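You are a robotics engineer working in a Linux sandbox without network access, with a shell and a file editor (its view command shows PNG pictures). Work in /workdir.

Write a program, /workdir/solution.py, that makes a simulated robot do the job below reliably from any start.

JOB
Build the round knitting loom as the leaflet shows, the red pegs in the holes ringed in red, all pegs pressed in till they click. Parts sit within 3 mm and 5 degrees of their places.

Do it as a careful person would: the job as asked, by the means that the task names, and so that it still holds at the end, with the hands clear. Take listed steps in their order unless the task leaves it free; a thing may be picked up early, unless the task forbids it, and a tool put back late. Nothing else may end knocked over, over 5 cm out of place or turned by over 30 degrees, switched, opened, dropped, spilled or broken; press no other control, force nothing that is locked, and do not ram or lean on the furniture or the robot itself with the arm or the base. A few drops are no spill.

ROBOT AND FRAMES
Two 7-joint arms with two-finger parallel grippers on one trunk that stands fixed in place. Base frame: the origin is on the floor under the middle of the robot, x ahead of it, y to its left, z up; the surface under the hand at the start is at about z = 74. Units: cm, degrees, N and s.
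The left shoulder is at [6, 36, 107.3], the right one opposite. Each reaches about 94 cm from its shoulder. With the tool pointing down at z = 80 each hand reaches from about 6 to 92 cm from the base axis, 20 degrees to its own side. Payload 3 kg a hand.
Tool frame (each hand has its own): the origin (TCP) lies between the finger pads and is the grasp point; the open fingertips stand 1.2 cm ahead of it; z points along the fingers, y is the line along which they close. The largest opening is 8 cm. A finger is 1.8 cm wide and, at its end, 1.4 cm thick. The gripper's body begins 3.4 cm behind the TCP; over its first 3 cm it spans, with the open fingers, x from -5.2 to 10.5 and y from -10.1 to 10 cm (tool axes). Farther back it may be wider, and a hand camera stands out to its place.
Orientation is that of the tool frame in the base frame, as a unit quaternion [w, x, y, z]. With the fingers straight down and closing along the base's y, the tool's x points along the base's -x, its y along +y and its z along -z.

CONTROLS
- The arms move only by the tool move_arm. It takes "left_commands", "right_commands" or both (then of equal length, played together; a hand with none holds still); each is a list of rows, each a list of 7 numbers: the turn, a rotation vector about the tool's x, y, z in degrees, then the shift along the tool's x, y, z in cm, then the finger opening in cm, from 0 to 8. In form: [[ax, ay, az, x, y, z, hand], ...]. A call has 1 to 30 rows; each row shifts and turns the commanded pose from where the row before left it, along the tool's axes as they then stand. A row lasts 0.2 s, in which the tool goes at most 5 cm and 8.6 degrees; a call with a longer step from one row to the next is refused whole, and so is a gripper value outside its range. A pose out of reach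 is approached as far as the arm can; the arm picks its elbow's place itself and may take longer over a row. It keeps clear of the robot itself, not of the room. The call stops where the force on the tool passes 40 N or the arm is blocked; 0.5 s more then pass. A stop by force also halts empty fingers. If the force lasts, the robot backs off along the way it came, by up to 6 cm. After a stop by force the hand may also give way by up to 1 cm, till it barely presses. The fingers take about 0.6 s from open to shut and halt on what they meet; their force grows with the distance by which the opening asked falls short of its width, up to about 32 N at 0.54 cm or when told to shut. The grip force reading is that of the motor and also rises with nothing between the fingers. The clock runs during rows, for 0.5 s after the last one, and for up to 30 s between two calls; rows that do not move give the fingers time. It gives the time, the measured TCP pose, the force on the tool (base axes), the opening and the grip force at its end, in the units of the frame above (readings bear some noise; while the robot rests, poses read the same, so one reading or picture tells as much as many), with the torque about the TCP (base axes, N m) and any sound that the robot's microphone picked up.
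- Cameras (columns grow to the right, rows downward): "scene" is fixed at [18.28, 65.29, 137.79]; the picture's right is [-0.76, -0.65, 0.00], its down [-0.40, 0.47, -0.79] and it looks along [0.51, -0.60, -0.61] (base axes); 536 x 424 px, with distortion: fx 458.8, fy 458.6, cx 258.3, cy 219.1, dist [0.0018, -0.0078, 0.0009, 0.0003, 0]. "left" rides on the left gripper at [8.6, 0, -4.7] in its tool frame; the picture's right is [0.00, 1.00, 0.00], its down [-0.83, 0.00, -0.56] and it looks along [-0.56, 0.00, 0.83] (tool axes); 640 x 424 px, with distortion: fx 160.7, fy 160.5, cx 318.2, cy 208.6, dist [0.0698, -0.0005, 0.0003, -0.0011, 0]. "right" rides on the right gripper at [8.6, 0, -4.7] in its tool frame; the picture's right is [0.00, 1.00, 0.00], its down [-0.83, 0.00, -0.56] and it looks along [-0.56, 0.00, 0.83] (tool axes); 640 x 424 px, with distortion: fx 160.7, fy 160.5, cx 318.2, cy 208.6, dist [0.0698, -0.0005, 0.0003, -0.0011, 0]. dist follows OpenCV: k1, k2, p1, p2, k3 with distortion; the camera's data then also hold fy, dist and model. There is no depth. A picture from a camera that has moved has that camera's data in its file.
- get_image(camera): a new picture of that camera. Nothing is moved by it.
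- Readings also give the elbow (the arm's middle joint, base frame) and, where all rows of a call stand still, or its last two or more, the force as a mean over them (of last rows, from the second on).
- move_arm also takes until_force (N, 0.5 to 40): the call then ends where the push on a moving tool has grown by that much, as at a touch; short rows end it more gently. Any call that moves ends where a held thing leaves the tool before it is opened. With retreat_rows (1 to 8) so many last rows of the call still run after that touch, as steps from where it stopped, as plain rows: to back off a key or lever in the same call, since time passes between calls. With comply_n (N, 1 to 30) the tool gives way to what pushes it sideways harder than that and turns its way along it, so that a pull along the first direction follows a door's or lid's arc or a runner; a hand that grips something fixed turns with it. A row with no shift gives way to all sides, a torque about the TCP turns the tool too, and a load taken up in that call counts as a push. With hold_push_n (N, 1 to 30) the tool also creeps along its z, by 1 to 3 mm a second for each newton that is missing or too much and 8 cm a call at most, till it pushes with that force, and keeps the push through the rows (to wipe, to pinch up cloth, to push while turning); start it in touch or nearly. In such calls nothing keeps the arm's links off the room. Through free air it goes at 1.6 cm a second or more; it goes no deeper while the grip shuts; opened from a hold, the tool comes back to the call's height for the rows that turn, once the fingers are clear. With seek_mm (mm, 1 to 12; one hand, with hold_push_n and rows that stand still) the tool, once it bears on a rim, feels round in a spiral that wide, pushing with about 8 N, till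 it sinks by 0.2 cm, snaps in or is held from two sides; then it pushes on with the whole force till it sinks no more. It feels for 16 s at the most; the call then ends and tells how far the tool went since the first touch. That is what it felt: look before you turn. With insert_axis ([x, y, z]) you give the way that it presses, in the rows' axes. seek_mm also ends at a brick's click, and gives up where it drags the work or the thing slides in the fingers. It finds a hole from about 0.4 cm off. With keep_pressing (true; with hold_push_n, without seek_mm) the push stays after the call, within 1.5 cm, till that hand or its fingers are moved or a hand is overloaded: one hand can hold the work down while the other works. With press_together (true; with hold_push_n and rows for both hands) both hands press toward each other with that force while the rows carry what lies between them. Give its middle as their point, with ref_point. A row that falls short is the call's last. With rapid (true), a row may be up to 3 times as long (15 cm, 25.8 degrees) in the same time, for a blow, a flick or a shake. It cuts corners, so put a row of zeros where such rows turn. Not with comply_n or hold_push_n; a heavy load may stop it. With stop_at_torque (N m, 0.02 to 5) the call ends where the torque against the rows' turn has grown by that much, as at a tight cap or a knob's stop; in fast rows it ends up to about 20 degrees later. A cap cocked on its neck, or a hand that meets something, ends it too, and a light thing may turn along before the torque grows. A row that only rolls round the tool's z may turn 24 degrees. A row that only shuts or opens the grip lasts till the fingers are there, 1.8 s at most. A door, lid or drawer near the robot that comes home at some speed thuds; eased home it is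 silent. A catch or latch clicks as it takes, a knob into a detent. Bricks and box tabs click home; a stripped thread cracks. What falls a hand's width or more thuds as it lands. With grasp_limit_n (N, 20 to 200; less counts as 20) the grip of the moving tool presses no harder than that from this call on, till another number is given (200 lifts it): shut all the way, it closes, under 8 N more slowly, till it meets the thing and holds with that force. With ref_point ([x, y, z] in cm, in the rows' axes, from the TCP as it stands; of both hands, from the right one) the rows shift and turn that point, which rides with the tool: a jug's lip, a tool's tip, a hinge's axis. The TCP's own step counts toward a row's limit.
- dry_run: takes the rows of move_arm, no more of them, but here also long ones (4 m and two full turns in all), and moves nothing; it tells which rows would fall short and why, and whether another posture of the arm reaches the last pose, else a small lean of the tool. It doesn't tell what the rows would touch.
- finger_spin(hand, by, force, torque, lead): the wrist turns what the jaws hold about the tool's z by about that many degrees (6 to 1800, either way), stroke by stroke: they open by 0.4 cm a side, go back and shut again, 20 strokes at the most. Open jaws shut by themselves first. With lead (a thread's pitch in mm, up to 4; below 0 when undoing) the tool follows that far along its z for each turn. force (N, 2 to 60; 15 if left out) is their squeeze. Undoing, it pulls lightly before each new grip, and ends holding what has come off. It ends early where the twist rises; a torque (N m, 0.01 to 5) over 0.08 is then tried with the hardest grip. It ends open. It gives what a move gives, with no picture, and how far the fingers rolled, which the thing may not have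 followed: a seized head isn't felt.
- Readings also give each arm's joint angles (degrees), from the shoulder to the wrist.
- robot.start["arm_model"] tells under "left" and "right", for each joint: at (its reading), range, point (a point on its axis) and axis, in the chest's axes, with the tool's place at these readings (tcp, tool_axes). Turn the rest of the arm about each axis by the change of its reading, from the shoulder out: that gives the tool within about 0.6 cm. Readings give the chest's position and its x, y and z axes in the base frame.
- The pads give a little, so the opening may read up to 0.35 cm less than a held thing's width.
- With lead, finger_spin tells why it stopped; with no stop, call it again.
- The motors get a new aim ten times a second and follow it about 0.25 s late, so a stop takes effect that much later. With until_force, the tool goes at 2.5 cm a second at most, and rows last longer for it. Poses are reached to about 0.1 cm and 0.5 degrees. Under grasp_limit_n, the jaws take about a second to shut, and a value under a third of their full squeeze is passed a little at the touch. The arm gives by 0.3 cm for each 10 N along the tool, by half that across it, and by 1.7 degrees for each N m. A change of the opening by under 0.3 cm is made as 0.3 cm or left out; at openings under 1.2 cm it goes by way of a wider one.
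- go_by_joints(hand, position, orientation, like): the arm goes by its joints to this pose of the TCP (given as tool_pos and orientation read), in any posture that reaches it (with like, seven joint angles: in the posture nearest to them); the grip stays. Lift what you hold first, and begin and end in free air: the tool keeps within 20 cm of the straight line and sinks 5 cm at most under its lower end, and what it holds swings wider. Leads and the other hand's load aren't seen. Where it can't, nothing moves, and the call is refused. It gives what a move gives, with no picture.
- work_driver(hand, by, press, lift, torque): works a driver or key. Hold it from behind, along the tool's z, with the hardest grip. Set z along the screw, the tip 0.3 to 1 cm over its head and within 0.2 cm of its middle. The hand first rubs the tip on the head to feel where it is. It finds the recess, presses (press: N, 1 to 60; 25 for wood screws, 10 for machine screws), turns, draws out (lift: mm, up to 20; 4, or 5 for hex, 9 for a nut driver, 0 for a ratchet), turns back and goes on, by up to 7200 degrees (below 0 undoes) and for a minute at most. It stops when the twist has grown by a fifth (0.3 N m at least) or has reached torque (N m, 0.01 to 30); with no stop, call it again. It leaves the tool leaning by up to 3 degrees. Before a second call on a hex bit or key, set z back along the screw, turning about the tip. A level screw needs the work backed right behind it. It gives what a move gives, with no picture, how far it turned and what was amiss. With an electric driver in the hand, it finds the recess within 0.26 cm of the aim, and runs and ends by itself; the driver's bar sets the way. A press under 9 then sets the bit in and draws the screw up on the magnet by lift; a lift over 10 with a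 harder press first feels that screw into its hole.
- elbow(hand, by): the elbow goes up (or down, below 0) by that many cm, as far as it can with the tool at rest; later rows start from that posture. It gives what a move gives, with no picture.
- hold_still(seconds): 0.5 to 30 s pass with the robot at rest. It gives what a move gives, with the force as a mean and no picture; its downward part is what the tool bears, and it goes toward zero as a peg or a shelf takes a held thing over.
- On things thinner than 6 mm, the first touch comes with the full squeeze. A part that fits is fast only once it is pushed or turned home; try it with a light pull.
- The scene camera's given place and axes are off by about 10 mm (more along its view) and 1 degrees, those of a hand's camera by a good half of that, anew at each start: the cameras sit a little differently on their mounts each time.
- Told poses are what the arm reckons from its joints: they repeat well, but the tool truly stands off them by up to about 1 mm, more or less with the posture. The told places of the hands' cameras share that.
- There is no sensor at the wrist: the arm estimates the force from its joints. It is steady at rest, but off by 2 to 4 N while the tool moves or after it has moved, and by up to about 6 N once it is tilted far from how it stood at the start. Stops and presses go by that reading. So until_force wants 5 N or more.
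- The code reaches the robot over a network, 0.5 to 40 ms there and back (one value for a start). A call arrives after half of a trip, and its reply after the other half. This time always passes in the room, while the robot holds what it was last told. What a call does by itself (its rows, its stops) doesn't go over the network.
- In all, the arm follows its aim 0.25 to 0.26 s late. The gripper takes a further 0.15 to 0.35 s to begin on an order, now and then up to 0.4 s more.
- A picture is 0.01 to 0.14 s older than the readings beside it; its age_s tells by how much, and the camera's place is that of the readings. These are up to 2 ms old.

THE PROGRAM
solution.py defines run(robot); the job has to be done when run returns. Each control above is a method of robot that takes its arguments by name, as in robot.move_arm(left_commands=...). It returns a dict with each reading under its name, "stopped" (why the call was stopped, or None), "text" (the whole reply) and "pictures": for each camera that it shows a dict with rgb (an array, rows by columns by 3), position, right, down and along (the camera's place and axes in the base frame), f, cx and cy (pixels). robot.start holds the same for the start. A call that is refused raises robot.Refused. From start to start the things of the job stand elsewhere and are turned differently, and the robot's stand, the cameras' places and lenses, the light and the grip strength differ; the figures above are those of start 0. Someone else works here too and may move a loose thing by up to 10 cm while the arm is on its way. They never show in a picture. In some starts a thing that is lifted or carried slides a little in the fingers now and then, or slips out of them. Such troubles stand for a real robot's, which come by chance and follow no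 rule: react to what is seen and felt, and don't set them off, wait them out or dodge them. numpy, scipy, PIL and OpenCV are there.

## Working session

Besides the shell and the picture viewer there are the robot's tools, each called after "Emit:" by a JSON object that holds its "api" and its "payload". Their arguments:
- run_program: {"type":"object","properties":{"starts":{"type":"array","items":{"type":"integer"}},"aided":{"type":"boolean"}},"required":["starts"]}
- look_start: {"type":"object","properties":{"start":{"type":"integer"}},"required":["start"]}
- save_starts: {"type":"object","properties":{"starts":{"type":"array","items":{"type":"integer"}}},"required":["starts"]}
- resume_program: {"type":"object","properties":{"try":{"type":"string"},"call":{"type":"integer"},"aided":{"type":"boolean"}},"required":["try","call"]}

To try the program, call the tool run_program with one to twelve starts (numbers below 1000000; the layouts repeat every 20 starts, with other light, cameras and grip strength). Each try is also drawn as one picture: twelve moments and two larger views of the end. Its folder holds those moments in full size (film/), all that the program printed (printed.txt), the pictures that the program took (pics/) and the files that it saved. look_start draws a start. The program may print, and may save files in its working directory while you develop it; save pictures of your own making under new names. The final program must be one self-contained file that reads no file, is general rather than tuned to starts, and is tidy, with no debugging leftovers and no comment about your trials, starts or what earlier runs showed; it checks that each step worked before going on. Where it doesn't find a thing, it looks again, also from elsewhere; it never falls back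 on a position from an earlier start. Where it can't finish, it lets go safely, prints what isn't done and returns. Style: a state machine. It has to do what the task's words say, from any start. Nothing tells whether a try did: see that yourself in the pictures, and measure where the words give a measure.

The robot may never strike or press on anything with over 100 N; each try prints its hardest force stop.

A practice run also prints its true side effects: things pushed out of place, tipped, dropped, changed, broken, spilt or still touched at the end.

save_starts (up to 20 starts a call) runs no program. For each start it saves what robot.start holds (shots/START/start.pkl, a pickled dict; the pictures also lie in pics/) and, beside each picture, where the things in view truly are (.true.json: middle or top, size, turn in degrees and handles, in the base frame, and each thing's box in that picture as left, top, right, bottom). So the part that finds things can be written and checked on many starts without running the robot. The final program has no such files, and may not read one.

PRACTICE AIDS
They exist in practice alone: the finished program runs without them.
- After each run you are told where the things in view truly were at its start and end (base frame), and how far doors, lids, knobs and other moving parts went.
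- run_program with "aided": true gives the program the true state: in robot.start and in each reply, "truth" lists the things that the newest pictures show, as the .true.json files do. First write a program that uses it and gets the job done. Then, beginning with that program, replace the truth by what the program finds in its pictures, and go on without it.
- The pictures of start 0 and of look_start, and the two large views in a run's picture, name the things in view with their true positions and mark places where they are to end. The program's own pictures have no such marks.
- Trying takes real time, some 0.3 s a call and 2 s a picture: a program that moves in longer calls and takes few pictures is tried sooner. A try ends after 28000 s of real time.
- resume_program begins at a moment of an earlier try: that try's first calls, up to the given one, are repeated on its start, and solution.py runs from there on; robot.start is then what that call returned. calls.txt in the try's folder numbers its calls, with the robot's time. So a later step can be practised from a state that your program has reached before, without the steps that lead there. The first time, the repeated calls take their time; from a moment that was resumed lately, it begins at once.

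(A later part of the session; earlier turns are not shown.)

```bash
cd /workdir; cat src/f_bench.py src/g_plan.py
```

```text
# ---------------------------------------------------------------- what is known of the table

RIM_TOP = sector(RIM_RADII, RIM_HALF_ANGLE, 0.3) - (HOLE_CIRCLE, 0, 0)
PEG_HEAD = np.vstack([circle(0.75, 16), circle(0.35, 6)])

# A part: how wide the fingers open for it, the gaps that they show when they hold it, and points on it.
Part = collections.namedtuple("Part", "opening gaps body")
RING = Part(7.2, (4.5, 5.4), sector(RING_RADII, 180, 0.35))
RIM = Part(5.3, (3.5, 4.4), np.vstack([RIM_TOP[::2], RIM_TOP[::2] - RIM_HEIGHT * UP]))
PEG = Part(2.8, (1.0, 1.7), np.vstack([circle(0.65 if depth < PEG_LENGTH - PEG_STEM else 0.4, 6, -depth)
                                       for depth in np.linspace(0, PEG_LENGTH, 20)]))

HOLDER_PLACES = np.array([(HOLDER_PITCH * x, HOLDER_PITCH * y, HOLDER_PEG_TOP - HOLDER_Z)
                          for x in (-1.5, -0.5, 0.5, 1.5) for y in (-1.5, -0.5, 0.5, 1.5)])
LOOM_PLACES = polar(HOLE_CIRCLE, HOLE_ANGLES, SEATED_PEG_TOP - RING_Z)
DOWEL_TOPS = polar(HOLE_CIRCLE, 22.5 + 45 * np.arange(8), 1.2)
RIM_ENDS = np.array([RIM_MARKS[0].place, RIM_MARKS[-1].place])
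RIM_SEATS = [level(*polar(HOLE_CIRCLE, 90 * quarter, RIM_HEIGHT), 90 * quarter) for quarter in range(4)]


def colour_for(hole):
    """Each rim has the red ring round its first hole."""
    return "white" if hole % 4 else "red"


def head_mark(top, colour):
    return Mark(top - 0.35 * UP, 0.8, red_shade if colour == "red" else white_shade)


class Relief:
    """The height of the highest thing at each place on the table."""

    CELL, CORNER, SHAPE = 0.2, np.array([20.0, -80.0]), (550, 850)

    def __init__(self, points):
        self.heights = np.full(self.SHAPE, TABLE_Z, np.float32)
        np.maximum.at(self.heights, self.cells(points), points[:, 2])
        self.heights = cv2.dilate(self.heights, np.ones((3, 3), np.uint8))

    def cells(self, points):
        cells = np.clip(np.round((points[..., :2] - self.CORNER) / self.CELL), 0, np.array(self.SHAPE) - 1)
        return cells[..., 0].astype(int), cells[..., 1].astype(int)

    def clearance(self, pose, points):
        points = carry(pose, points)
        return np.min(points[:, 2] - self.heights[self.cells(points)])

    def in_sight(self, eye, point):
        ray = (eye - point) / norm(eye - point)
        return self.clearance(np.eye(4), point + np.outer(np.arange(1.5, norm(eye - point), 0.4), ray)) > 0

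    def room(self, points, height):
        """How far the points are from anything that rises above a height."""
        free = np.uint8(self.heights < height)
        return self.CELL * cv2.distanceTransform(free, cv2.DIST_L2, 5)[self.cells(points)]


class Bench:
    """Where the things on the table are, and how far the loom is built."""

    def __init__(self):
        self.edge = self.leaflet = self.mat = self.holder = self.loom = None
        self.loose_rims = []
        self.stock = dict.fromkeys(range(16))
        self.rims, self.pegs, self.clicked = set(), set(), set()

    def phase(self):
        return "rims" if len(self.rims) < 4 else "pegs"

    def seat(self, quarter):
        return self.loom @ RIM_SEATS[quarter]

    def off_seat(self, rim, quarter):
        """How far a rim's outer holes are from where they belong on a quarter."""
        return norm(carry(rim, RIM_ENDS) - carry(self.seat(quarter), RIM_ENDS)).max()

    def in_loom(self, hole, yaw=0.0):
        return level(*carry(self.loom, LOOM_PLACES[hole]), yaw)

    def in_holder(self, place, yaw=0.0):
        return level(*carry(self.holder, HOLDER_PLACES[place]), yaw)

    def forget_stock(self):
        """Counts every place of the holder as taken, by a peg of unknown colour."""
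        self.stock = dict.fromkeys(range(16))

    def next_hole(self, colour):
        return min(hole for hole in range(16) if hole not in self.pegs and colour_for(hole) == colour)

    def wanted(self):
        """How many pegs of each colour the loom still lacks."""
        return collections.Counter(colour_for(hole) for hole in range(16) if hole not in self.pegs)

    def missing(self):
        """The colours of which the holder has too few, red first."""
        return sorted(self.wanted() - collections.Counter(self.stock.values()))

    def leaflet_points(self):
        if self.leaflet is None:
            return np.zeros((0, 3))
        points = sheet((-1.0, 26.0), (-LEAFLET_HALF_WIDTH - 1, LEAFLET_HALF_WIDTH + 1), 0.35)
        points[:, 2] = np.minimum((points[:, 0] + 1) / math.tan(math.radians(LEAFLET_LEAN)), 30.0)
        return carry(self.leaflet, points)

    def relief(self, loom=True, but_rim=None, but_peg=None):
        clouds = [self.leaflet_points()] + [carry(rim, RIM_TOP) for rim in self.loose_rims if rim is not but_rim]
        for slab, (length, width) in ((self.mat, MAT_HALF), (self.holder, HOLDER_HALF)):
            if slab is not None:
                clouds.append(carry(slab, sheet((-length, length), (-width, width), 0.35)))
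        if self.holder is not None:
            clouds += [carry(self.in_holder(place), PEG_HEAD) for place in self.stock if place != but_peg]
        if loom and self.loom is not None:
            clouds += [carry(self.loom, RING.body), carry(self.loom, DOWEL_TOPS)]
            clouds += [carry(self.seat(quarter), RIM_TOP) for quarter in self.rims]
            clouds += [carry(self.in_loom(hole), PEG_HEAD) for hole in self.pegs]
        return Relief(np.vstack(clouds))

    def loom_marks(self):
        marks = [RING_MARKS[hole] for hole in range(16) if hole // 4 not in self.rims]
        for quarter in self.rims:
            for mark, hole in zip(RIM_MARKS, (0, None, 1, 2, None, 3)):
                if hole is None or 4 * quarter + hole not in self.pegs:
                    marks.append(mark._replace(place=carry(RIM_SEATS[quarter], mark.place)))
        return marks + [head_mark(LOOM_PLACES[hole], colour_for(hole)) for hole in self.pegs]

    def holder_marks(self):
        return [head_mark(top, self.stock[place]) if place in self.stock else Mark(top * (1, 1, 0), 0.43, hole_shade)
                for place, top in enumerate(HOLDER_PLACES)]

    def match(self, view, pose, marks):
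        """Fits a level thing that is about where it was: its pose, and how many marks agree of those that should show."""
        relief = self.relief()
        places = carry(pose, [mark.place for mark in marks])
        steep = norm((view.eye - places)[:, :2]) < 2.2 * (view.eye - places)[:, 2]
        seen = view.sample(places[None])[1][0]
        marks = [mark for mark, place, good in zip(marks, places, steep & seen)
                 if good and relief.in_sight(view.eye, place)]
        fitted, agreeing = fit(view, pose, marks, (0.3, 0.3, 0.05, 0, 0, 2.0), (0.6, 0.3))
        print('   follow', agreeing, '/', len(marks), np.round(fitted[:3, 3], 2), round(bearing(fitted[:, 0]), 1))  #D
        return level(*fitted[:2, 3], pose[2, 3], bearing(fitted[:, 0])), agreeing, len(marks)

    def follow_loom(self, view):
        """Brings the loom's pose up to date; tells whether the picture bears it out."""
        pose, agreeing, expected = self.match(view, self.loom, self.loom_marks())
        found = agreeing >= max(4, 0.5 * expected)
        self.loom = pose if found else self.loom
        return found

    def loom_is_gone(self, view):
        """Whether a picture that shows little of the loom speaks against its being where it was."""
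        _, agreeing, expected = self.match(view, self.loom, self.loom_marks())
        return expected >= 5 and agreeing < 0.41 * expected

    def follow_holder(self, view):
        pose, agreeing, expected = self.match(view, self.holder, self.holder_marks())
        found = agreeing >= max(4, 0.5 * expected)
        self.holder = pose if found else self.holder
        return found

    def find_loom(self, view, near, reach):
        """Finds the loom anew, as far as it is built."""
        layers = mark_layers(self.loom_marks(), RING_Z)
        if self.rims:
            reds = [carry(RIM_SEATS[quarter], RIM_MARKS[0].place + circle(0.85, 8)) for quarter in self.rims]
            layers.append((RING_Z + RIM_HEIGHT, redness, np.vstack(reds), 0.2))
        alike = 22.5 if not self.rims else 90.0 if len(self.rims) == 4 and len(self.pegs) in (0, 4, 16) else 360.0
        yaws = bearing(self.loom[:, 0]) + np.arange(-alike / 2, alike / 2, 1.5)
        score, x, y, yaw = search(view, layers, near, reach, yaws, 0.14)
        print('   find loom', round(score, 2), x, y, yaw)  #D
        before, self.loom = self.loom, level(x, y, RING_Z, yaw)
        if score < 0.5 or not self.follow_loom(view):
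            self.loom = before
            return False
        if not self.rims:
            self.loom = along_grain([view], self.loom)
        return True

    def note_rims(self, view, near, reach):
        """Brings the lists of the loose and the seated rims up to date with a picture."""
        relief = self.relief()
        for rim in find_rims(view, near, reach):
            away, quarter = min((self.off_seat(rim, quarter), quarter) for quarter in range(4))
            if away < 0.35:
                self.rims.add(quarter)
            elif (away > 1.5 or quarter not in self.rims) and relief.in_sight(view.eye, rim[:3, 3] + 6 * UP):
                self.loose_rims = [rim] + [other for other in self.loose_rims if norm((rim - other)[:3, 3]) > 3.5]

    def find_stray(self, view, colour, near):
        """Guesses at the pose of a peg that lies about, one for each height at which it might lie."""
        view.hide(self.leaflet_points()[::3], 8)
        for peg in [self.in_holder(place) for place in self.stock] + [self.in_loom(hole) for hole in self.pegs]:
            showing = PEG.body[PEG.body[:, 2] > PEG_STEM - PEG_LENGTH]
            view.hide(carry(peg, showing), 3)
        guesses = [find_lying_peg(view, colour, z + 0.7, near, 16) for z in (TABLE_Z, RING_Z, HOLDER_Z)]
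        return [guess for guess in guesses if guess is not None]


def find_holder(view, near, reach):
    """The pose of the peg holder, by its outline and then by its pegs and empty holes, or None."""
    slab = find_slab(view, HOLDER_HALF, HOLDER_Z, near, reach)
    if slab is None:
        return None
    layers = [(HOLDER_PEG_TOP - 0.35, any_head_evidence, HOLDER_PLACES, 1.0), (HOLDER_Z, hole_evidence, HOLDER_PLACES, 1.0)]
    score, x, y, yaw = search(view, layers, slab[:3, 3], 2.0, bearing(slab[:, 0]) + np.arange(-8, 8.1), 0.1)
    print('   holder', round(score, 2))  #D
    return level(x, y, HOLDER_Z, yaw)


def head_colour(view, pose, top):
    """The colour of the peg whose head is at a place, or None if no head shows there."""
    tone, _ = view.sample(carry(pose, top + circle(0.3, 8))[None])
    colour = "red" if redness(tone).mean() > 0.5 else "white"
    bright = colour == "red" or whiteness(tone).mean() > 0.5
    return colour if bright and spot(view, pose, head_mark(top, colour), 0.35) is not None else None


def any_head_evidence(tone, cell):
    return np.maximum(disc_match(white_shade(tone), 0.8, cell), disc_match(red_shade(tone), 0.8, cell))


def mark_layers(marks, base):
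    """Layers for a search, from the marks of a level thing."""
    groups = collections.defaultdict(list)
    for mark in marks:
        groups[round(mark.place[2], 1), hole_evidence if mark.shade is hole_shade else any_head_evidence].append(mark.place)
    return [(base + z, evidence, np.array(places), len(places) / len(marks)) for (z, evidence), places in groups.items()]


# ---------------------------------------------------------------- planning

def viewpoint(arm, relief, target, height, back, turned=0.0):
    """A pose that puts the camera above a target and behind it, as near as the arm can."""
    hand, heading = hand_points(arm.opening), bearing(target - SHOULDER[arm.side])
    options = itertools.product(range(0, 37, 2), (0, 20, -20, 40, -40), (0, 5, 10))
    for farther, swerve, higher in sorted(options, key=lambda option: option[0] + abs(option[1]) / 4 + option[2]):
        yaw = heading + turned + swerve
        axes = tool_axes(yaw, CAMERA_TILT - 8 - math.degrees(math.atan2(back + farther, height + higher)))
        pose = frame(target + polar(-back - farther, yaw, height + higher) - axes @ CAMERA_PLACE, axes)
        if arm.reaches(pose, 1.5) and relief.clearance(pose, hand) > 2.5:
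            return pose
    return None


def route(arm, relief, goal, points):
    """Poses that lead the hand up, across and down to a goal, within reach and without touching anything."""
    def raised(pose, z, back=0.0):
        return shifted(pose, (-back, 0, max(z - pose[2, 3], 0)))

    best = (-np.inf, None)
    for back, lift in sorted(itertools.product((0, 8, 16), range(0, 23, 2)), key=sum):
        z = min(arm.aim[2, 3], goal[2, 3]) + lift
        corners = [raised(arm.aim, z), raised(arm.aim, z, back), raised(goal, z, back), raised(goal, z)]
        room = min(min(relief.clearance(pose, points), spare_reach(arm.side, pose) + 0.3)
                   for start, end in zip(corners, corners[1:]) for pose in arm.path(start, end, 1.0))
        best = max(best, (room, corners + [goal]), key=lambda entry: entry[0])
        if room > 0.6:
            break
    if best[0] <= 0.6: print('   tight route', round(best[0], 2))  #D
    poses = [arm.aim] + best[1]
    return [pose for before, pose in zip(poses, poses[1:]) if not np.allclose(before, pose)] or [goal]


def loom_site(bench):
    """The nearest place for the loom at which the arms can work on it, or None if it is at one."""
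    centre = bench.loom[:3, 3]
    sites = centre + square_grid(24, 0.5).reshape(-1, 3)
    relief = bench.relief(loom=False)
    stretch = {side: norm((sites - shoulder)[:, :2]) + HOLE_CIRCLE - FLAT_REACH for side, shoulder in SHOULDER.items()}
    needs = {"rims": [stretch["left"], 20.3 - relief.room(sites, RING_Z + 4.0)],
             "pegs": [stretch["right"], 20.3 - relief.room(sites, SEATED_PEG_TOP + 0.8)]}
    trouble = sum(np.maximum(lack, 0) for lack in needs[bench.phase()])
    later = sum(np.maximum(lack, 0) for lack in needs["pegs"])
    fits = (relief.room(sites, TABLE_Z + 0.5) > RING_RADII[1] + 2.0) & (sites[:, 0] > bench.edge + RING_RADII[1] + 0.5)
    way = relief.room(centre + np.linspace(0, 1, 12)[:, None, None] * (sites - centre), TABLE_Z + 0.5)
    fits &= way.min(0) >= min(RING_RADII[1] + 0.5, way[0, 0] - 0.2)
    cost = 30 * trouble + 4 * later + norm(sites - centre) + 1e3 * ~fits
    best, here = cost.argmin(), len(sites) // 2
    gain = trouble[here] - trouble[best] if fits[best] else 0.0
    print('   site', bench.phase(), np.round(sites[best], 1), 'trouble', np.round([trouble[here], trouble[best], later[here], later[best]], 1), fits[best])  #D
    return sites[best] if gain > 0.5 else None


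def plan_slide(arm, bench, site):
    """A grip across the ring's wall that is free and in reach all along the way to a site."""
    around, hand, way = bench.relief(loom=False), hand_points(RING.opening), site - bench.loom[:3, 3]
    options = []
    for angle, flip, lean in itertools.product(range(0, 360, 15), (90, -90), (0, 12, -12)):
        pose = frame(bench.loom[:3, 3] + polar(np.mean(RING_RADII), angle, 0.15), tool_axes(angle + flip, lean))
        poses = [shifted(pose, share * way) for share in np.linspace(0, 1, 8)]
        if all(arm.reaches(pose) and around.clearance(pose, hand) > 0.2 for pose in poses):
            ahead = polar(1.0, angle) @ way / norm(way)
            options.append((abs(lean) / 10 - ahead + abs(twist_of(arm.side, pose)) / 200, pose))
    return min(options, key=lambda option: option[0])[1] if options else None


RimGrip = collections.namedtuple("RimGrip", "cost first settled")


def rim_grips():
    """Ways to hold a rim across its wall, the plainest first, as tool poses in the rim's frame.

    The fingers shut at the first pose, which may be rolled; the rim then settles squarely between them.
    """
    options = itertools.product((0, 10, -10, 20, -20, 28, -28, 34, -34), (90, -90), range(-40, 41, 8),
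                                (0, 7, -7, 13, -13), (0.0, 0.4))
    grips = []
    for along, flip, lean, roll, shallow in options:
        z = 0.3 + shallow - RIM_HEIGHT + 1.2 * math.cos(math.radians(lean)) + 0.9 * abs(math.sin(math.radians(lean)))
        place = polar(HOLE_CIRCLE - 0.03, along, z + abs(roll) * 0.03) - (HOLE_CIRCLE, 0, 0)
        settled = frame(place, tool_axes(along + flip, lean))
        cost = abs(along) / 10 + abs(lean) / 8 + abs(roll) / 2 + 3 * shallow
        grips.append(RimGrip(cost, nudged(settled, (0, 0, 0, roll, 0, 0)), settled))
    return sorted(grips, key=lambda grip: grip.cost)


def can_work(arm, relief, pose, hand):
    """Whether the hand gets to a pose from above, and away again."""
    poses = [shifted(pose, rise * UP) for rise in (0.0, 2.0, 5.0)]
    return all(arm.reaches(pose) for pose in poses) and all(relief.clearance(pose, hand) > 0.1 for pose in poses)


def plan_quarter(arm, bench, relief, grip):
    """The farthest free quarter on which a rim can be seated by a grip, or None."""
    quarters = sorted(set(range(4)) - bench.rims, key=lambda quarter: -bench.seat(quarter)[0, 3])
    hand = hand_points(RIM.opening)
    return next((quarter for quarter in quarters if can_work(arm, relief, bench.seat(quarter) @ grip, hand)), None)


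def plan_rim(arm, bench):
    """Which rim to take next and by which of the grips, or None; best is a grip that also seats it."""
    hand, relief, grips = hand_points(RIM.opening), bench.relief(), rim_grips()
    lowest, plan = np.inf, None
    for order, rim in enumerate(sorted(bench.loose_rims, key=lambda rim: norm(rim[:3, 3] - SHOULDER[arm.side]))):
        around = bench.relief(but_rim=rim)
        for grip in itertools.takewhile(lambda grip: grip.cost + order / 2 < lowest, grips):
            if can_work(arm, around, rim @ grip.first, hand):
                quarter = plan_quarter(arm, bench, relief, grip.settled)
                onward = 20 if quarter is None else abs(twist_of(arm.side, bench.seat(quarter) @ grip.settled)
                                                        - twist_of(arm.side, rim @ grip.first)) / 300
                if grip.cost + order / 2 + onward < lowest:
                    lowest, plan = grip.cost + order / 2 + onward, (rim, grip)
    print('   plan rim', round(lowest, 1))  #D
    return plan


def plan_rim_rest(arm, bench):
    """A free place on the mat at which the rim in the hand can be laid down, or None."""
    relief, hand = bench.relief(), hand_points(RIM.opening)
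    footprint = np.vstack([RIM_TOP + (x, 0, -RIM_HEIGHT) for x in (-2.6, 0, 2.6)])
    sites = carry(bench.mat, sheet((-7, 9), (-2, 2), 2.0, RIM_HEIGHT))
    for yaw, site in itertools.product((0, 180, 30, -30, 150, -150, 60, -60, 120, -120, 90, -90), sites):
        rim = level(*site, bearing(bench.mat[:, 0]) + yaw)
        if relief.clearance(rim, footprint) > -0.1 and can_work(arm, relief, arm.carrying(rim), hand):
            return rim
    return None


def peg_yaws(arm, relief, top, grip, carrying):
    """The yaws at which the hand can work on an upright peg, each with a cost.

    A peg that is to be taken should be in sight; one that is carried should have no other behind its tip.
    """
    hand, wide = hand_points(PEG.opening), hand_points(PEG.opening + 1.0)
    beside_tip = [(0, y, -depth) for y in (-0.9, -0.4, 0.4, 0.9) for depth in (4.5, 5.5, 6.5, 7.3)]
    costs = {}
    for yaw in range(0, 360, 10):
        peg = level(*top[:3, 3], yaw)
        if not can_work(arm, relief, peg @ grip, hand):
            continue
        raised = shifted(peg, PEG_HOVER * UP)
        eye = carry(raised @ grip, CAMERA_PLACE)
        if carrying:
            behind = [eye + ray * (peg[2, 3] - 4.0 - eye[2]) / ray[2] for ray in carry(raised, beside_tip) - eye]
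            hidden = 3 * np.mean([not relief.in_sight(eye, point) for point in behind]) ** 0.5
        else:
            hidden = 2 * (not relief.in_sight(eye, peg[:3, 3]))
        twist = abs(twist_of(arm.side, peg @ grip) - twist_of(arm.side, arm.pose))
        cramped = int(relief.clearance(peg @ grip, wide) < 0.1) + int(spare_twist(arm.side, peg @ grip) < 25)
        costs[yaw] = hidden + cramped + twist / 200
    return costs


def plan_peg(arm, bench, colour):
    """Which peg of the holder to take, at which yaw and by which grip, so that it also goes into its hole."""
    places = sorted((place for place in bench.stock if bench.stock[place] == colour),
                    key=lambda place: norm(bench.in_holder(place)[:3, 3] - SHOULDER[arm.side]))
    for lean in (0, 5, 9, 14, 20, 26):
        grip = frame(-PEG_GRIP_DEPTH * UP, tool_axes(0, lean))
        if peg_yaws(arm, bench.relief(), bench.in_loom(bench.next_hole(colour)), grip, True):
            for place in places:
                yaws = peg_yaws(arm, bench.relief(but_peg=place), bench.in_holder(place), grip, False)
                if yaws:
                    print('   plan peg', colour, place, lean, min(yaws, key=yaws.get))  #D
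                    return place, min(yaws, key=yaws.get), grip
    return None


def plan_stow(arm, bench, grip):
    """An empty place of the holder and a yaw at which a peg can be stood in it by a grip, or None."""
    relief, hand = bench.relief(), hand_points(PEG.opening)
    options = []
    for place, yaw in itertools.product(set(range(16)) - set(bench.stock), range(0, 360, 10)):
        pose = bench.in_holder(place, yaw) @ grip
        if can_work(arm, relief, pose, hand):
            ahead = (pose[:3, 3] - SHOULDER[arm.side]) * (1, 1, 0)
            outward = pose[:3, 2] @ ahead / norm(ahead)
            options.append((abs(twist_of(arm.side, pose)) / 400 - outward, place, yaw))
    return min(options)[1:] if options else None


def plan_stray(arm, bench, peg):
    """A grip on a lying peg by which it can also be stood in the holder, or None."""
    relief, hand = bench.relief(), hand_points(PEG.opening)
    options = itertools.product((70, 76), (0, 15, -15, 30, -30), (2.2, 1.6, 3.0), (0.9, 1.1))
    for lean, roll, depth, out in sorted(options, key=lambda option: abs(option[1])):
        grip = level(0, 0, -depth, roll) @ frame((out, 0, 0), tool_axes(0, lean))
        if can_work(arm, relief, peg @ grip, hand) and plan_stow(arm, bench, grip):
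            print('   plan stray', arm.side, lean, roll, depth, out)  #D
            return grip
    return None
```

```bash
cd /workdir; cat src/h_job.py
```

```text
# ---------------------------------------------------------------- the state machine

State = enum.Enum("State", """SURVEY CHOOSE CALIBRATE FIND_LOOM SLIDE_LOOM
                              FIND_RIMS PICK_RIM SEAT_RIM LAY_RIM
                              FIND_PEGS PICK_PEG SEAT_PEG PRESS_PEG FIND_STRAY PICK_STRAY STOW_PEG
                              INSPECT GIVE_UP FINISH END""")


class Job:
    """Each state is a method that does one step, checks it and names the next state."""

    def __init__(self, robot):
        self.robot = robot
        self.left, self.right = Arm(robot, "left"), Arm(robot, "right")
        self.arm = None
        self.bench = Bench()
        self.overview = None
        self.loom_lost = False
        self.sited = set()
        self.colour = self.stray = None
        self.presses = collections.Counter()
        self.visits = collections.Counter()

    def run(self):
        """Steps through the states; gives up when one comes round too often without the loom growing."""
        state, best = State.SURVEY, 0
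        while state is not State.END:
            built = len(self.bench.rims) + len(self.bench.pegs)
            if built > best:
                best = built
                self.visits.clear()
            self.visits[state] += 1
            if self.visits[state] > PATIENCE and state is not State.CHOOSE:
                state = State.GIVE_UP
            print(state.name)  #D
            try:
                state = getattr(self, state.name.lower())()
            except self.robot.Refused:
                print('   REFUSED', traceback.format_exc()[-300:])  #D
                state = {State.GIVE_UP: State.FINISH, State.FINISH: State.END}.get(state, State.GIVE_UP)
        self.report()

    def report(self):
        bench = self.bench
        undone = {"rims are not seated": 4 - len(bench.rims), "pegs are not in the loom": 16 - len(bench.pegs),
                  "pegs have not clicked": len(bench.pegs - bench.clicked)}
        lines = [f"{count} {what}" for what, count in undone.items() if count]
        print("Not done: " + "; ".join(lines) + "." if lines else "Done: the loom is built.")

    # ------------------------------------------------------------ helpers shared by the states

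    def use(self, arm):
        """Makes an arm the working one, with the other out of its way."""
        if arm is not self.arm:
            self.arm = self.left if arm is self.right else self.right
            self.travel(self.arm.rest)
            self.arm = arm
        return arm

    def swerve(self, state):
        """A direction to look from, another one each time that a state comes round."""
        return (0, 40, -40)[(self.visits[state] - 1) % 3]

    def travel(self, goal, opening=None):
        """Takes the working hand and its part to a pose in free air; tells whether both got there."""
        arm = self.arm
        points = hand_points(max(arm.gap, opening or 0))
        if arm.part:
            points = np.vstack([points, carry(arm.in_hand, arm.part.body)])
        for _ in range(3):
            if arm.part and not arm.holds(arm.part):
                break
            if arm.move(*route(arm, self.bench.relief(), goal, points), opening=opening):
                return not arm.part or arm.holds(arm.part)
            print('   travel missed', np.round(goal[:3, 3], 1), np.round(arm.pose[:3, 3], 1))  #D
            if arm.stopped:
                arm.rise(2.0)
        return False

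    def look_at(self, target, height, back=4.0, turned=0.0):
        """A picture of a place from above, or None if the arm cannot get there."""
        arm = self.arm
        pose = viewpoint(arm, self.bench.relief(), np.asarray(target, float), height, back, turned)
        if pose is None or not self.travel(pose):
            return None
        view = arm.look()
        if arm.part:
            view.hide(carry(view.tool @ arm.in_hand, arm.part.body))
        return view

    def take(self, part, pose, way_in):
        """Comes down on a grip and shuts the fingers; tells whether they hold the part."""
        arm = self.arm
        arm.move(shifted(pose, way_in), pace=2.0, opening=part.opening, until_force=10)
        if not arm.stopped:
            arm.move(pose, pace=0.5, until_force=9)
        if norm((arm.pose - pose)[:3, 3]) < 0.3:
            arm.grip(0)
            print('   gripped', arm.gap, arm.force, np.round((arm.pose - pose)[:3, 3], 2))  #D
            if arm.holds(part):
                arm.part = part
                return True
            arm.release(part.opening)
        arm.move(shifted(arm.pose, 2 * way_in), pace=2.0)
        return False

    def let_go(self, rise):
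        self.arm.release(self.arm.part.opening)
        self.arm.rise(rise, pace=2.5)

    def lost_part(self):
        """Tells whether the part has slipped out of the fingers, and if so opens them."""
        if self.arm.holds(self.arm.part):
            return False
        print('   LOST')  #D
        self.let_go(3.0)
        return True

    def read_overview(self):
        """Finds the furniture and the bare ring in the picture of the whole table."""
        bench, view = self.bench, self.overview
        mat = find_slab(view, MAT_HALF, MAT_Z, np.array([70.0, 38.0]), 24)
        holder = find_holder(view, np.array([70.0, -25.0]), 24)
        centre = find_ring(view, np.array([68.0, 5.0]), 28)
        if centre is None or mat is None or holder is None:
            return False
        bench.mat, bench.holder, bench.leaflet = mat, holder, find_leaflet(view)
        if not self.left.calibrated:
            bench.loom = frame(centre)
        kit = [carry(mat, rectangle(*MAT_HALF)), carry(holder, rectangle(*HOLDER_HALF)), centre + circle(9, 16)]
        bench.edge = find_table_edge(view, np.vstack(kit)[:, 0].min())
        print('   survey', bench.edge, [None if p is None else (np.round(p[:2, 3], 1), round(bearing(p[:, 0]))) for p in (bench.leaflet, bench.mat, bench.holder)])  #D
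        return True

    def measure_rim(self):
        """Sees how the rim sits in the fingers; gives the picture and whether the rim showed in it."""
        arm = self.arm
        view = arm.look()
        rim, agreeing = fit(view, view.tool @ arm.in_hand, RIM_MARKS, (0.3, 0.4, 0.25, 2, 2, 3), (0.8, 0.4, 0.3))
        print('   held rim', agreeing, np.round(np.r_[(inverse(view.tool @ arm.in_hand) @ rim)[:3, 3], turn_vector(inverse(view.tool @ arm.in_hand) @ rim)], 2).tolist())  #D
        if agreeing >= 4:
            arm.in_hand = inverse(view.tool) @ rim
        view.hide(carry(view.tool @ arm.in_hand, RIM.body))
        return view, agreeing >= 3

    def measure_peg(self):
        """Sees how the peg sits in the fingers, where it mostly slides lengthwise; gives the picture."""
        arm = self.arm
        view = arm.look()
        peg, contrast = fit_peg([view], view.tool @ arm.in_hand, (0.5, 0.15, 1.0, 1, 8, 0), (0.04, 0.1, 0.5, 0.5, 0.6, 1))
        change = inverse(view.tool @ arm.in_hand) @ peg  #D
        print('   held peg', round(contrast, 2), 'head', np.round(change[:3, 3], 2), 'tip', np.round(carry(change, (0, 0, -6.5)) + 6.5 * UP, 2))  #D
        arm.in_hand = inverse(view.tool) @ peg
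        view.hide(carry(peg, PEG.body))
        return view

    def enter(self, home):
        """Lowers the peg's tip into the hole under a pose; tells whether it is in, else it is lifted again."""
        arm = self.arm
        arm.move(arm.carrying(shifted(home, 3.1 * UP)), pace=2.0)
        arm.aim = arm.pose
        arm.move(*(arm.carrying(shifted(home, up * UP)) for up in (2.9, 1.0)), pace=0.3, until_force=10)
        print('   entered', round(arm.height_over(home), 2), arm.force)  #D
        if arm.height_over(home) > PEG_STEM - 0.7:
            arm.seek()
            print('   sought', round(arm.height_over(home), 2), arm.force, np.round((arm.pose @ arm.in_hand - home)[:2, 3], 2))  #D
        if arm.height_over(home) < PEG_STEM - 0.6 and arm.holds(PEG):
            return True
        arm.rise(3.0)
        return False

    # ------------------------------------------------------------ states: the table and the ring

    def survey(self):
        """Looks over the whole table."""
        arm = self.use(self.left)
        axes = tool_axes(0, -8)
        eye = np.array([40.0, 8.0 + 0.3 * self.swerve(State.SURVEY), 112.0])
        self.travel(frame(eye - axes @ CAMERA_PLACE, axes))
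        self.overview = arm.look()
        return State.CHOOSE if self.read_overview() else State.SURVEY

    def choose(self):
        """Takes the steps in the leaflet's order."""
        bench = self.bench
        if not self.left.calibrated:
            return State.CALIBRATE
        if self.loom_lost:
            return State.FIND_LOOM
        if self.arm.part:
            return State.SEAT_PEG
        if bench.phase() not in self.sited:
            return State.SLIDE_LOOM
        if not self.right.calibrated:
            return State.CALIBRATE
        if bench.phase() == "rims":
            counted = len(bench.rims) + len(bench.loose_rims) >= 4 or self.visits[State.FIND_RIMS] > 1
            return State.PICK_RIM if bench.loose_rims and counted else State.FIND_RIMS
        if any(self.presses[hole] < 2 for hole in bench.pegs - bench.clicked):
            return State.PRESS_PEG
        if not bench.wanted():
            return State.INSPECT
        if None in bench.stock.values():
            return State.FIND_PEGS
        at_hand = set(bench.wanted()) & set(bench.stock.values())
        if bench.missing() and (self.visits[State.FIND_STRAY] < 2 or not at_hand):
            return State.FIND_STRAY
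        self.colour = min(at_hand)
        return State.PICK_PEG

    def calibrate(self):
        """Learns from the bare ring how a hand's camera sits, and where the ring is."""
        arm = self.use(self.right if self.left.calibrated else self.left)
        bench, views, poses = self.bench, [], []
        for turned, height, back in ((0, 20, 3), (65, 15, 8), (-65, 15, 8)):
            view = self.look_at(bench.loom[:3, 3], height, back, turned + self.swerve(State.CALIBRATE) / 4)
            pose = view and sight_ring(view, bench.loom[:3, 3], bearing((poses or [bench.loom])[0][:, 0]))
            if pose is None:
                return State.SURVEY if arm is self.left else State.FIND_LOOM
            views.append(view)
            poses.append(pose)
        result = calibrate(views, poses)
        if result is None:
            return State.CALIBRATE
        arm.mount, ring = result
        arm.calibrated = True
        self.place_loom(along_grain(views, ring))
        if arm is self.left:
            self.overview.remount(arm.mount)
            self.read_overview()
        return State.CHOOSE

    def place_loom(self, pose):
        """Notes where the loom is; if it has been moved, its site has to be judged anew."""
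        if norm((pose - self.bench.loom)[:3, 3]) > 1.0:
            self.sited.clear()
        self.bench.loom, self.loom_lost = pose, False

    def find_loom(self):
        """Looks for a loom that is no longer where it was."""
        arm, bench = self.use(self.arm if self.arm.calibrated else self.left), self.bench
        before = bench.loom
        for turned, offset in ((0, (0, 0, 0)), (40, (0, 9, 0)), (-40, (0, -9, 0)), (0, (-9, 0, 0))):
            near = before[:3, 3] + offset
            view = self.look_at(near, 24, turned=turned + self.swerve(State.FIND_LOOM))
            if arm.part and self.lost_part():
                bench.forget_stock()
            if view and bench.find_loom(view, near, 14):
                found, bench.loom = bench.loom, before
                self.place_loom(found)
                return State.CHOOSE
        return State.FIND_LOOM

    def slide_loom(self):
        """Draws the loom to where the arms have reach and room for the next step, if it is not there."""
        bench = self.bench
        site = None if bench.pegs or self.visits[State.SLIDE_LOOM] > 5 else loom_site(bench)
        pose = None if site is None else plan_slide(self.left, bench, site)
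        if pose is None:
            self.sited.add(bench.phase())
            return State.CHOOSE
        arm, grip = self.use(self.left), inverse(bench.loom) @ pose
        if not self.travel(shifted(pose, 9 * UP), RING.opening):
            return State.SLIDE_LOOM
        if not bench.follow_loom(arm.look()) or not self.take(RING, bench.loom @ grip, 3.5 * UP):
            return State.FIND_LOOM
        start = arm.pose
        arm.move(shifted(bench.loom @ grip, site - bench.loom[:3, 3]), pace=1.0, until_force=20)
        bench.loom = shifted(bench.loom, (arm.pose - start)[:3, 3] * (1, 1, 0))
        self.let_go(9.0)
        return State.SLIDE_LOOM if bench.follow_loom(arm.look()) else State.FIND_LOOM

    # ------------------------------------------------------------ states: the rims

    def find_rims(self):
        """Looks for the loose rims: on the mat first, then all round it and round the loom."""
        self.use(self.left)
        bench = self.bench
        bench.loose_rims = []
        places = [*carry(bench.mat, [(-5, 0, 0), (13, 0, 0), (0, -17, 0), (4, 16, 0), (-14, 0, 0)]),
                  *(bench.loom[:3, 3] + [(0, 0, 0), (0, -14, 0), (-10, 14, 0)])]
        for count, place in enumerate(places):
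            view = self.look_at(place, 19, turned=self.swerve(State.FIND_RIMS))
            if view:
                bench.note_rims(view, place, 16)
            if count and len(bench.loose_rims) + len(bench.rims) >= 4:
                break
        return State.CHOOSE

    def pick_rim(self):
        """Takes a loose rim; one that is held awkwardly is first laid down for a better grip."""
        arm, bench = self.use(self.left), self.bench
        plan = plan_rim(arm, bench)
        if plan is None:
            return State.FIND_RIMS
        noted, grip = plan
        if not self.travel(shifted(noted @ grip.first, 6.5 * UP), RIM.opening):
            return State.FIND_RIMS
        view = arm.look()
        rim, agreeing = fit(view, noted, RIM_MARKS, (0.5, 0.5, 0.5, 5, 5, 3), (0.8, 0.45, 0.3))
        bench.loose_rims = [other for other in bench.loose_rims if other is not noted]
        print('   rim at', agreeing, np.round(rim[:3, 3], 2), np.round(rim[:3, 2], 2), round(bearing(rim[:, 0])), 'grip', grip.cost, np.round(grip.first[:3, 3], 1), np.round(tilt_and_yaw(grip.first)[0]))  #D
        if agreeing < 5:
            bench.note_rims(view, noted[:3, 3], 12)
            return State.CHOOSE
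        if not self.take(RIM, rim @ grip.first, 2.6 * rim[:3, 2]):
            return State.FIND_RIMS
        arm.in_hand = inverse(grip.settled)
        awkward = grip.cost > 4.0
        if not awkward and not self.measure_rim()[1]:
            self.let_go(6.0)
            return State.FIND_RIMS
        arm.rise(3.0)
        return State.LAY_RIM if awkward and not self.visits[State.LAY_RIM] else State.SEAT_RIM

    def seat_rim(self):
        """Lowers the rim in the hand onto its two dowels."""
        arm, bench = self.arm, self.bench
        quarter = plan_quarter(arm, bench, bench.relief(), inverse(arm.in_hand))
        if quarter is None:
            return State.LAY_RIM

        def over(out, up):
            return arm.carrying(bench.seat(quarter) @ frame((out, 0, up)))

        for up, in_place in ((9.0, bench.follow_loom), (3.2, lambda view: not bench.loom_is_gone(view))):
            if not self.travel(over(0.5, up)):
                return State.CHOOSE if self.lost_part() else State.SEAT_RIM
            if not in_place(self.measure_rim()[0]):
                self.loom_lost = True
                return State.LAY_RIM
        out = 0.3 if bench.rims & {(quarter - 1) % 4, (quarter + 1) % 4} else 0.0
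        arm.move(over(out, 2.2), over(out, 1.4), over(0, 1.4), over(0, -0.3), pace=0.3, until_force=18)
        print('   rim height', round(arm.height_over(bench.seat(quarter)), 2), arm.force, np.round((inverse(bench.seat(quarter)) @ arm.pose @ arm.in_hand)[:2, 3], 2))  #D
        if arm.height_over(bench.seat(quarter)) > 0.5:
            arm.seek()
            print('   rim sought', round(arm.height_over(bench.seat(quarter)), 2), arm.force, np.round((inverse(bench.seat(quarter)) @ arm.pose @ arm.in_hand)[:2, 3], 2))  #D
        if arm.height_over(bench.seat(quarter)) > 0.6:
            arm.rise(3.0)
            return State.SEAT_RIM
        self.let_go(9.0)
        view = arm.look()
        bench.rims.add(quarter)
        self.loom_lost = not bench.follow_loom(view)
        rim, agreeing = fit(view, bench.seat(quarter), RIM_MARKS, (0.3, 0.3, 0.3, 1, 1, 2), (0.6, 0.3))
        print('   rim seated', agreeing, np.round((inverse(bench.seat(quarter)) @ rim)[:3, 3], 2), round(bench.off_seat(rim, quarter), 2))  #D
        if self.loom_lost or agreeing < 4 or bench.off_seat(rim, quarter) > 0.35:
            bench.rims.remove(quarter)
        return State.CHOOSE

    def lay_rim(self):
        """Lays the rim in the hand on the mat."""
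        arm, bench = self.arm, self.bench
        rest = plan_rim_rest(arm, bench)
        if rest is None:
            return State.GIVE_UP
        if not self.travel(arm.carrying(shifted(rest, 3 * UP))):
            return State.CHOOSE if self.lost_part() else State.LAY_RIM
        self.measure_rim()
        arm.move(arm.carrying(shifted(rest, -0.5 * UP)), pace=0.5, until_force=7)
        bench.loose_rims.append(rest)
        self.let_go(6.0)
        return State.CHOOSE

    # ------------------------------------------------------------ states: the pegs

    def find_pegs(self):
        """Finds the holder, and which of its places hold a peg of which colour."""
        self.use(self.right)
        bench, holder, stock = self.bench, None, {}
        bench.forget_stock()
        for turned in (0, 70, -70):
            centre = bench.holder[:3, 3]
            view = self.look_at(centre, 23, 2, turned + self.swerve(State.FIND_PEGS) / 2)
            if view and holder is None:
                holder = find_holder(view, centre, 13)
            if view and holder is not None:
                seen = {place: head_colour(view, holder, top) for place, top in enumerate(HOLDER_PLACES)}
                stock.update({place: colour for place, colour in seen.items() if colour})
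                if len(stock) + len(bench.pegs) >= 16:
                    break
        print('   pegs', ''.join(stock.get(place, '-')[0] for place in range(16)))  #D
        if holder is None:
            return State.FIND_PEGS
        bench.holder, bench.stock = holder, stock
        return State.CHOOSE

    def pick_peg(self):
        """Draws a peg of the colour that is due out of the holder."""
        arm, bench = self.use(self.right), self.bench
        plan = plan_peg(arm, bench, self.colour)
        if plan is None:
            return State.FIND_PEGS
        place, yaw, grip = plan
        if not self.travel(shifted(bench.in_holder(place, yaw) @ grip, PEG_HOVER * UP), PEG.opening):
            return State.FIND_PEGS
        view = arm.look()
        if not bench.follow_holder(view) or head_colour(view, bench.holder, HOLDER_PLACES[place]) not in (self.colour, None):
            return State.FIND_PEGS
        peg = bench.in_holder(place, yaw)
        if not self.take(PEG, peg @ grip, 3.8 * UP):
            return State.FIND_PEGS
        del bench.stock[place]
        arm.in_hand = inverse(arm.pose) @ peg
        arm.in_hand[1, 3] = 0.0
        arm.move(shifted(peg @ grip, 3 * UP), pace=1.0)
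        return State.SEAT_PEG

    def seat_peg(self):
        """Puts the peg in the hand into its hole and presses it till it clicks."""
        arm, bench = self.arm, self.bench
        hole = bench.next_hole(self.colour)
        yaws = peg_yaws(arm, bench.relief(), bench.in_loom(hole), inverse(arm.in_hand), True)
        if not yaws or self.visits[State.SEAT_PEG] % 4 == 0:
            return State.STOW_PEG
        yaw = min(yaws, key=yaws.get)
        if not self.travel(arm.carrying(shifted(bench.in_loom(hole, yaw), PEG_HOVER * UP))):
            return State.FIND_PEGS if self.lost_part() else State.SEAT_PEG
        if not bench.follow_loom(self.measure_peg()):
            return State.FIND_LOOM
        home, clicks = bench.in_loom(hole, yaw), arm.clicks
        if not self.enter(home):
            return State.SEAT_PEG
        down = shifted(arm.aim, -arm.height_over(home) * UP)
        for beyond in (0.6, 1.5):
            if arm.clicks == clicks:
                arm.move(shifted(down, -beyond * UP), pace=0.3, until_force=24)
                print('   pressed', hole, round(arm.height_over(home), 2), arm.force, arm.clicks - clicks)  #D
        bench.pegs.add(hole)
        if arm.clicks > clicks:
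            bench.clicked.add(hole)
        self.let_go(4.5)
        return State.CHOOSE

    def press_peg(self):
        """Presses a peg that has not clicked, with the shut fingers on its head."""
        arm, bench = self.use(self.right), self.bench
        hole = min(bench.pegs - bench.clicked, key=lambda hole: self.presses[hole])
        grip = frame(1.2 * UP, tool_axes(0))
        yaws = peg_yaws(arm, bench.relief(), bench.in_loom(hole), shifted(grip, 0.3 * UP), False)
        yaw = min(yaws, key=yaws.get, default=0.0)
        if not self.travel(shifted(bench.in_loom(hole, yaw) @ grip, 6 * UP), 0.0):
            return State.PRESS_PEG
        if not bench.follow_loom(arm.look()):
            return State.FIND_LOOM
        touching, clicks = bench.in_loom(hole, yaw) @ grip, arm.clicks
        arm.move(shifted(touching, 2.8 * UP), shifted(touching, -1.0 * UP), pace=0.3, until_force=28)
        print('   pressed head', hole, round((arm.pose - touching)[2, 3], 2), arm.force, arm.clicks - clicks)  #D
        self.presses[hole] += 1
        if arm.clicks > clicks:
            bench.clicked.add(hole)
        elif (arm.pose - touching)[2, 3] < -0.6:
            bench.pegs.remove(hole)
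            del self.presses[hole]
        arm.move(shifted(touching, 4 * UP), pace=2.0)
        return State.CHOOSE

    def find_stray(self):
        """Looks for a peg that has fallen, and then at it from two sides."""
        self.use(self.right)
        bench = self.bench
        self.colour = bench.missing()[0]
        loom, holder = bench.loom[:3, 3], bench.holder[:3, 3]
        middle = (loom + holder) / 2
        for place in (middle, holder, loom, middle - (14, 0, 0), middle + (14, 0, 0), holder - (0, 20, 0), loom + (0, 20, 0)):
            view = self.look_at(place, 25, turned=self.swerve(State.FIND_STRAY))
            guesses = bench.find_stray(view, self.colour, place) if view else []
            if guesses:
                centre = carry(guesses[0], -PEG_LENGTH / 2 * UP)
                views = [view] + [self.look_at(centre, 16, 7, turned) for turned in (-45, 45)]
                fits = [fit_peg([view for view in views if view], guess, (1.2, 0.8, 0.8, 10, 25, 0), (1, 1, 1, 10, 10, 1))
                        for guess in guesses]
                self.stray, contrast = max(fits, key=lambda entry: entry[1])
                print('   stray', [round(c, 2) for _, c in fits], np.round(carry(self.stray, -3.25 * UP), 2), np.round(self.stray[:3, 2], 2))  #D
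                if contrast > 0.3:
                    return State.PICK_STRAY
        return State.FIND_PEGS

    def pick_stray(self):
        """Takes the fallen peg, with whichever hand can also stand it in the holder."""
        for arm in (self.right, self.left):
            grip = plan_stray(arm, self.bench, self.stray)
            if grip is not None:
                break
        else:
            return State.CHOOSE
        self.use(arm)
        if not self.travel(shifted(self.stray @ grip, 6 * UP), PEG.opening):
            return State.CHOOSE
        peg, contrast = fit_peg([arm.look()], self.stray, (0.1, 0.5, 0.5, 6, 2, 0), (0.05, 0.3, 0.3, 3, 1, 1))
        print('   stray again', round(contrast, 2), np.round(carry(peg, -3.25 * UP), 2))  #D
        if contrast < 0.3 or not self.take(PEG, peg @ grip, 2.5 * UP):
            return State.CHOOSE
        arm.in_hand = inverse(grip)
        arm.rise(3.0)
        return State.STOW_PEG

    def stow_peg(self):
        """Stands the peg in the hand in the holder, to take it again by a plain grip."""
        arm, bench = self.arm, self.bench
        plan = plan_stow(arm, bench, inverse(arm.in_hand))
        if plan is None:
            return State.GIVE_UP
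        print('   stow', plan)  #D
        if not self.travel(arm.carrying(shifted(bench.in_holder(*plan), PEG_HOVER * UP))):
            return State.FIND_PEGS if self.lost_part() else State.STOW_PEG
        bench.follow_holder(self.measure_peg())
        if not self.enter(bench.in_holder(*plan)):
            return State.STOW_PEG
        self.let_go(6.0)
        return State.FIND_PEGS

    # ------------------------------------------------------------ states: the end

    def inspect(self):
        """Checks from above that every hole has a peg of its colour."""
        bench, unseen = self.bench, set(range(16))
        for turned in (-50, 50, 0):
            view = self.look_at(bench.loom[:3, 3], 22, 6, turned + self.swerve(State.INSPECT) / 2)
            if not view or not bench.follow_loom(view):
                return State.FIND_LOOM
            unseen -= {hole for hole in unseen if head_colour(view, bench.loom, LOOM_PLACES[hole]) == colour_for(hole)}
            print('   inspect', unseen)  #D
            if not unseen:
                return State.FINISH
        bench.clicked -= unseen
        return State.CHOOSE

    def give_up(self):
        """Puts down what is still in the hand."""
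        arm = self.arm
        if arm.part is RIM:
            self.lay_rim()
        elif arm.part is PEG:
            self.stow_peg()
        if arm.part:
            over_mat = self.bench.mat[:3, 3] + 10 * UP
            self.travel(frame(over_mat if arm is self.left else self.bench.loom[:3, 3] + 14 * UP, arm.pose[:3, :3]))
            arm.move(frame((*arm.pose[:2, 3], TABLE_Z), arm.pose[:3, :3]), pace=0.5, until_force=7)
            self.let_go(8.0)
        return State.FINISH

    def finish(self):
        """Takes the hand clear."""
        self.travel(self.arm.rest)
        return State.END


def run(robot):
    Job(robot).run()
```

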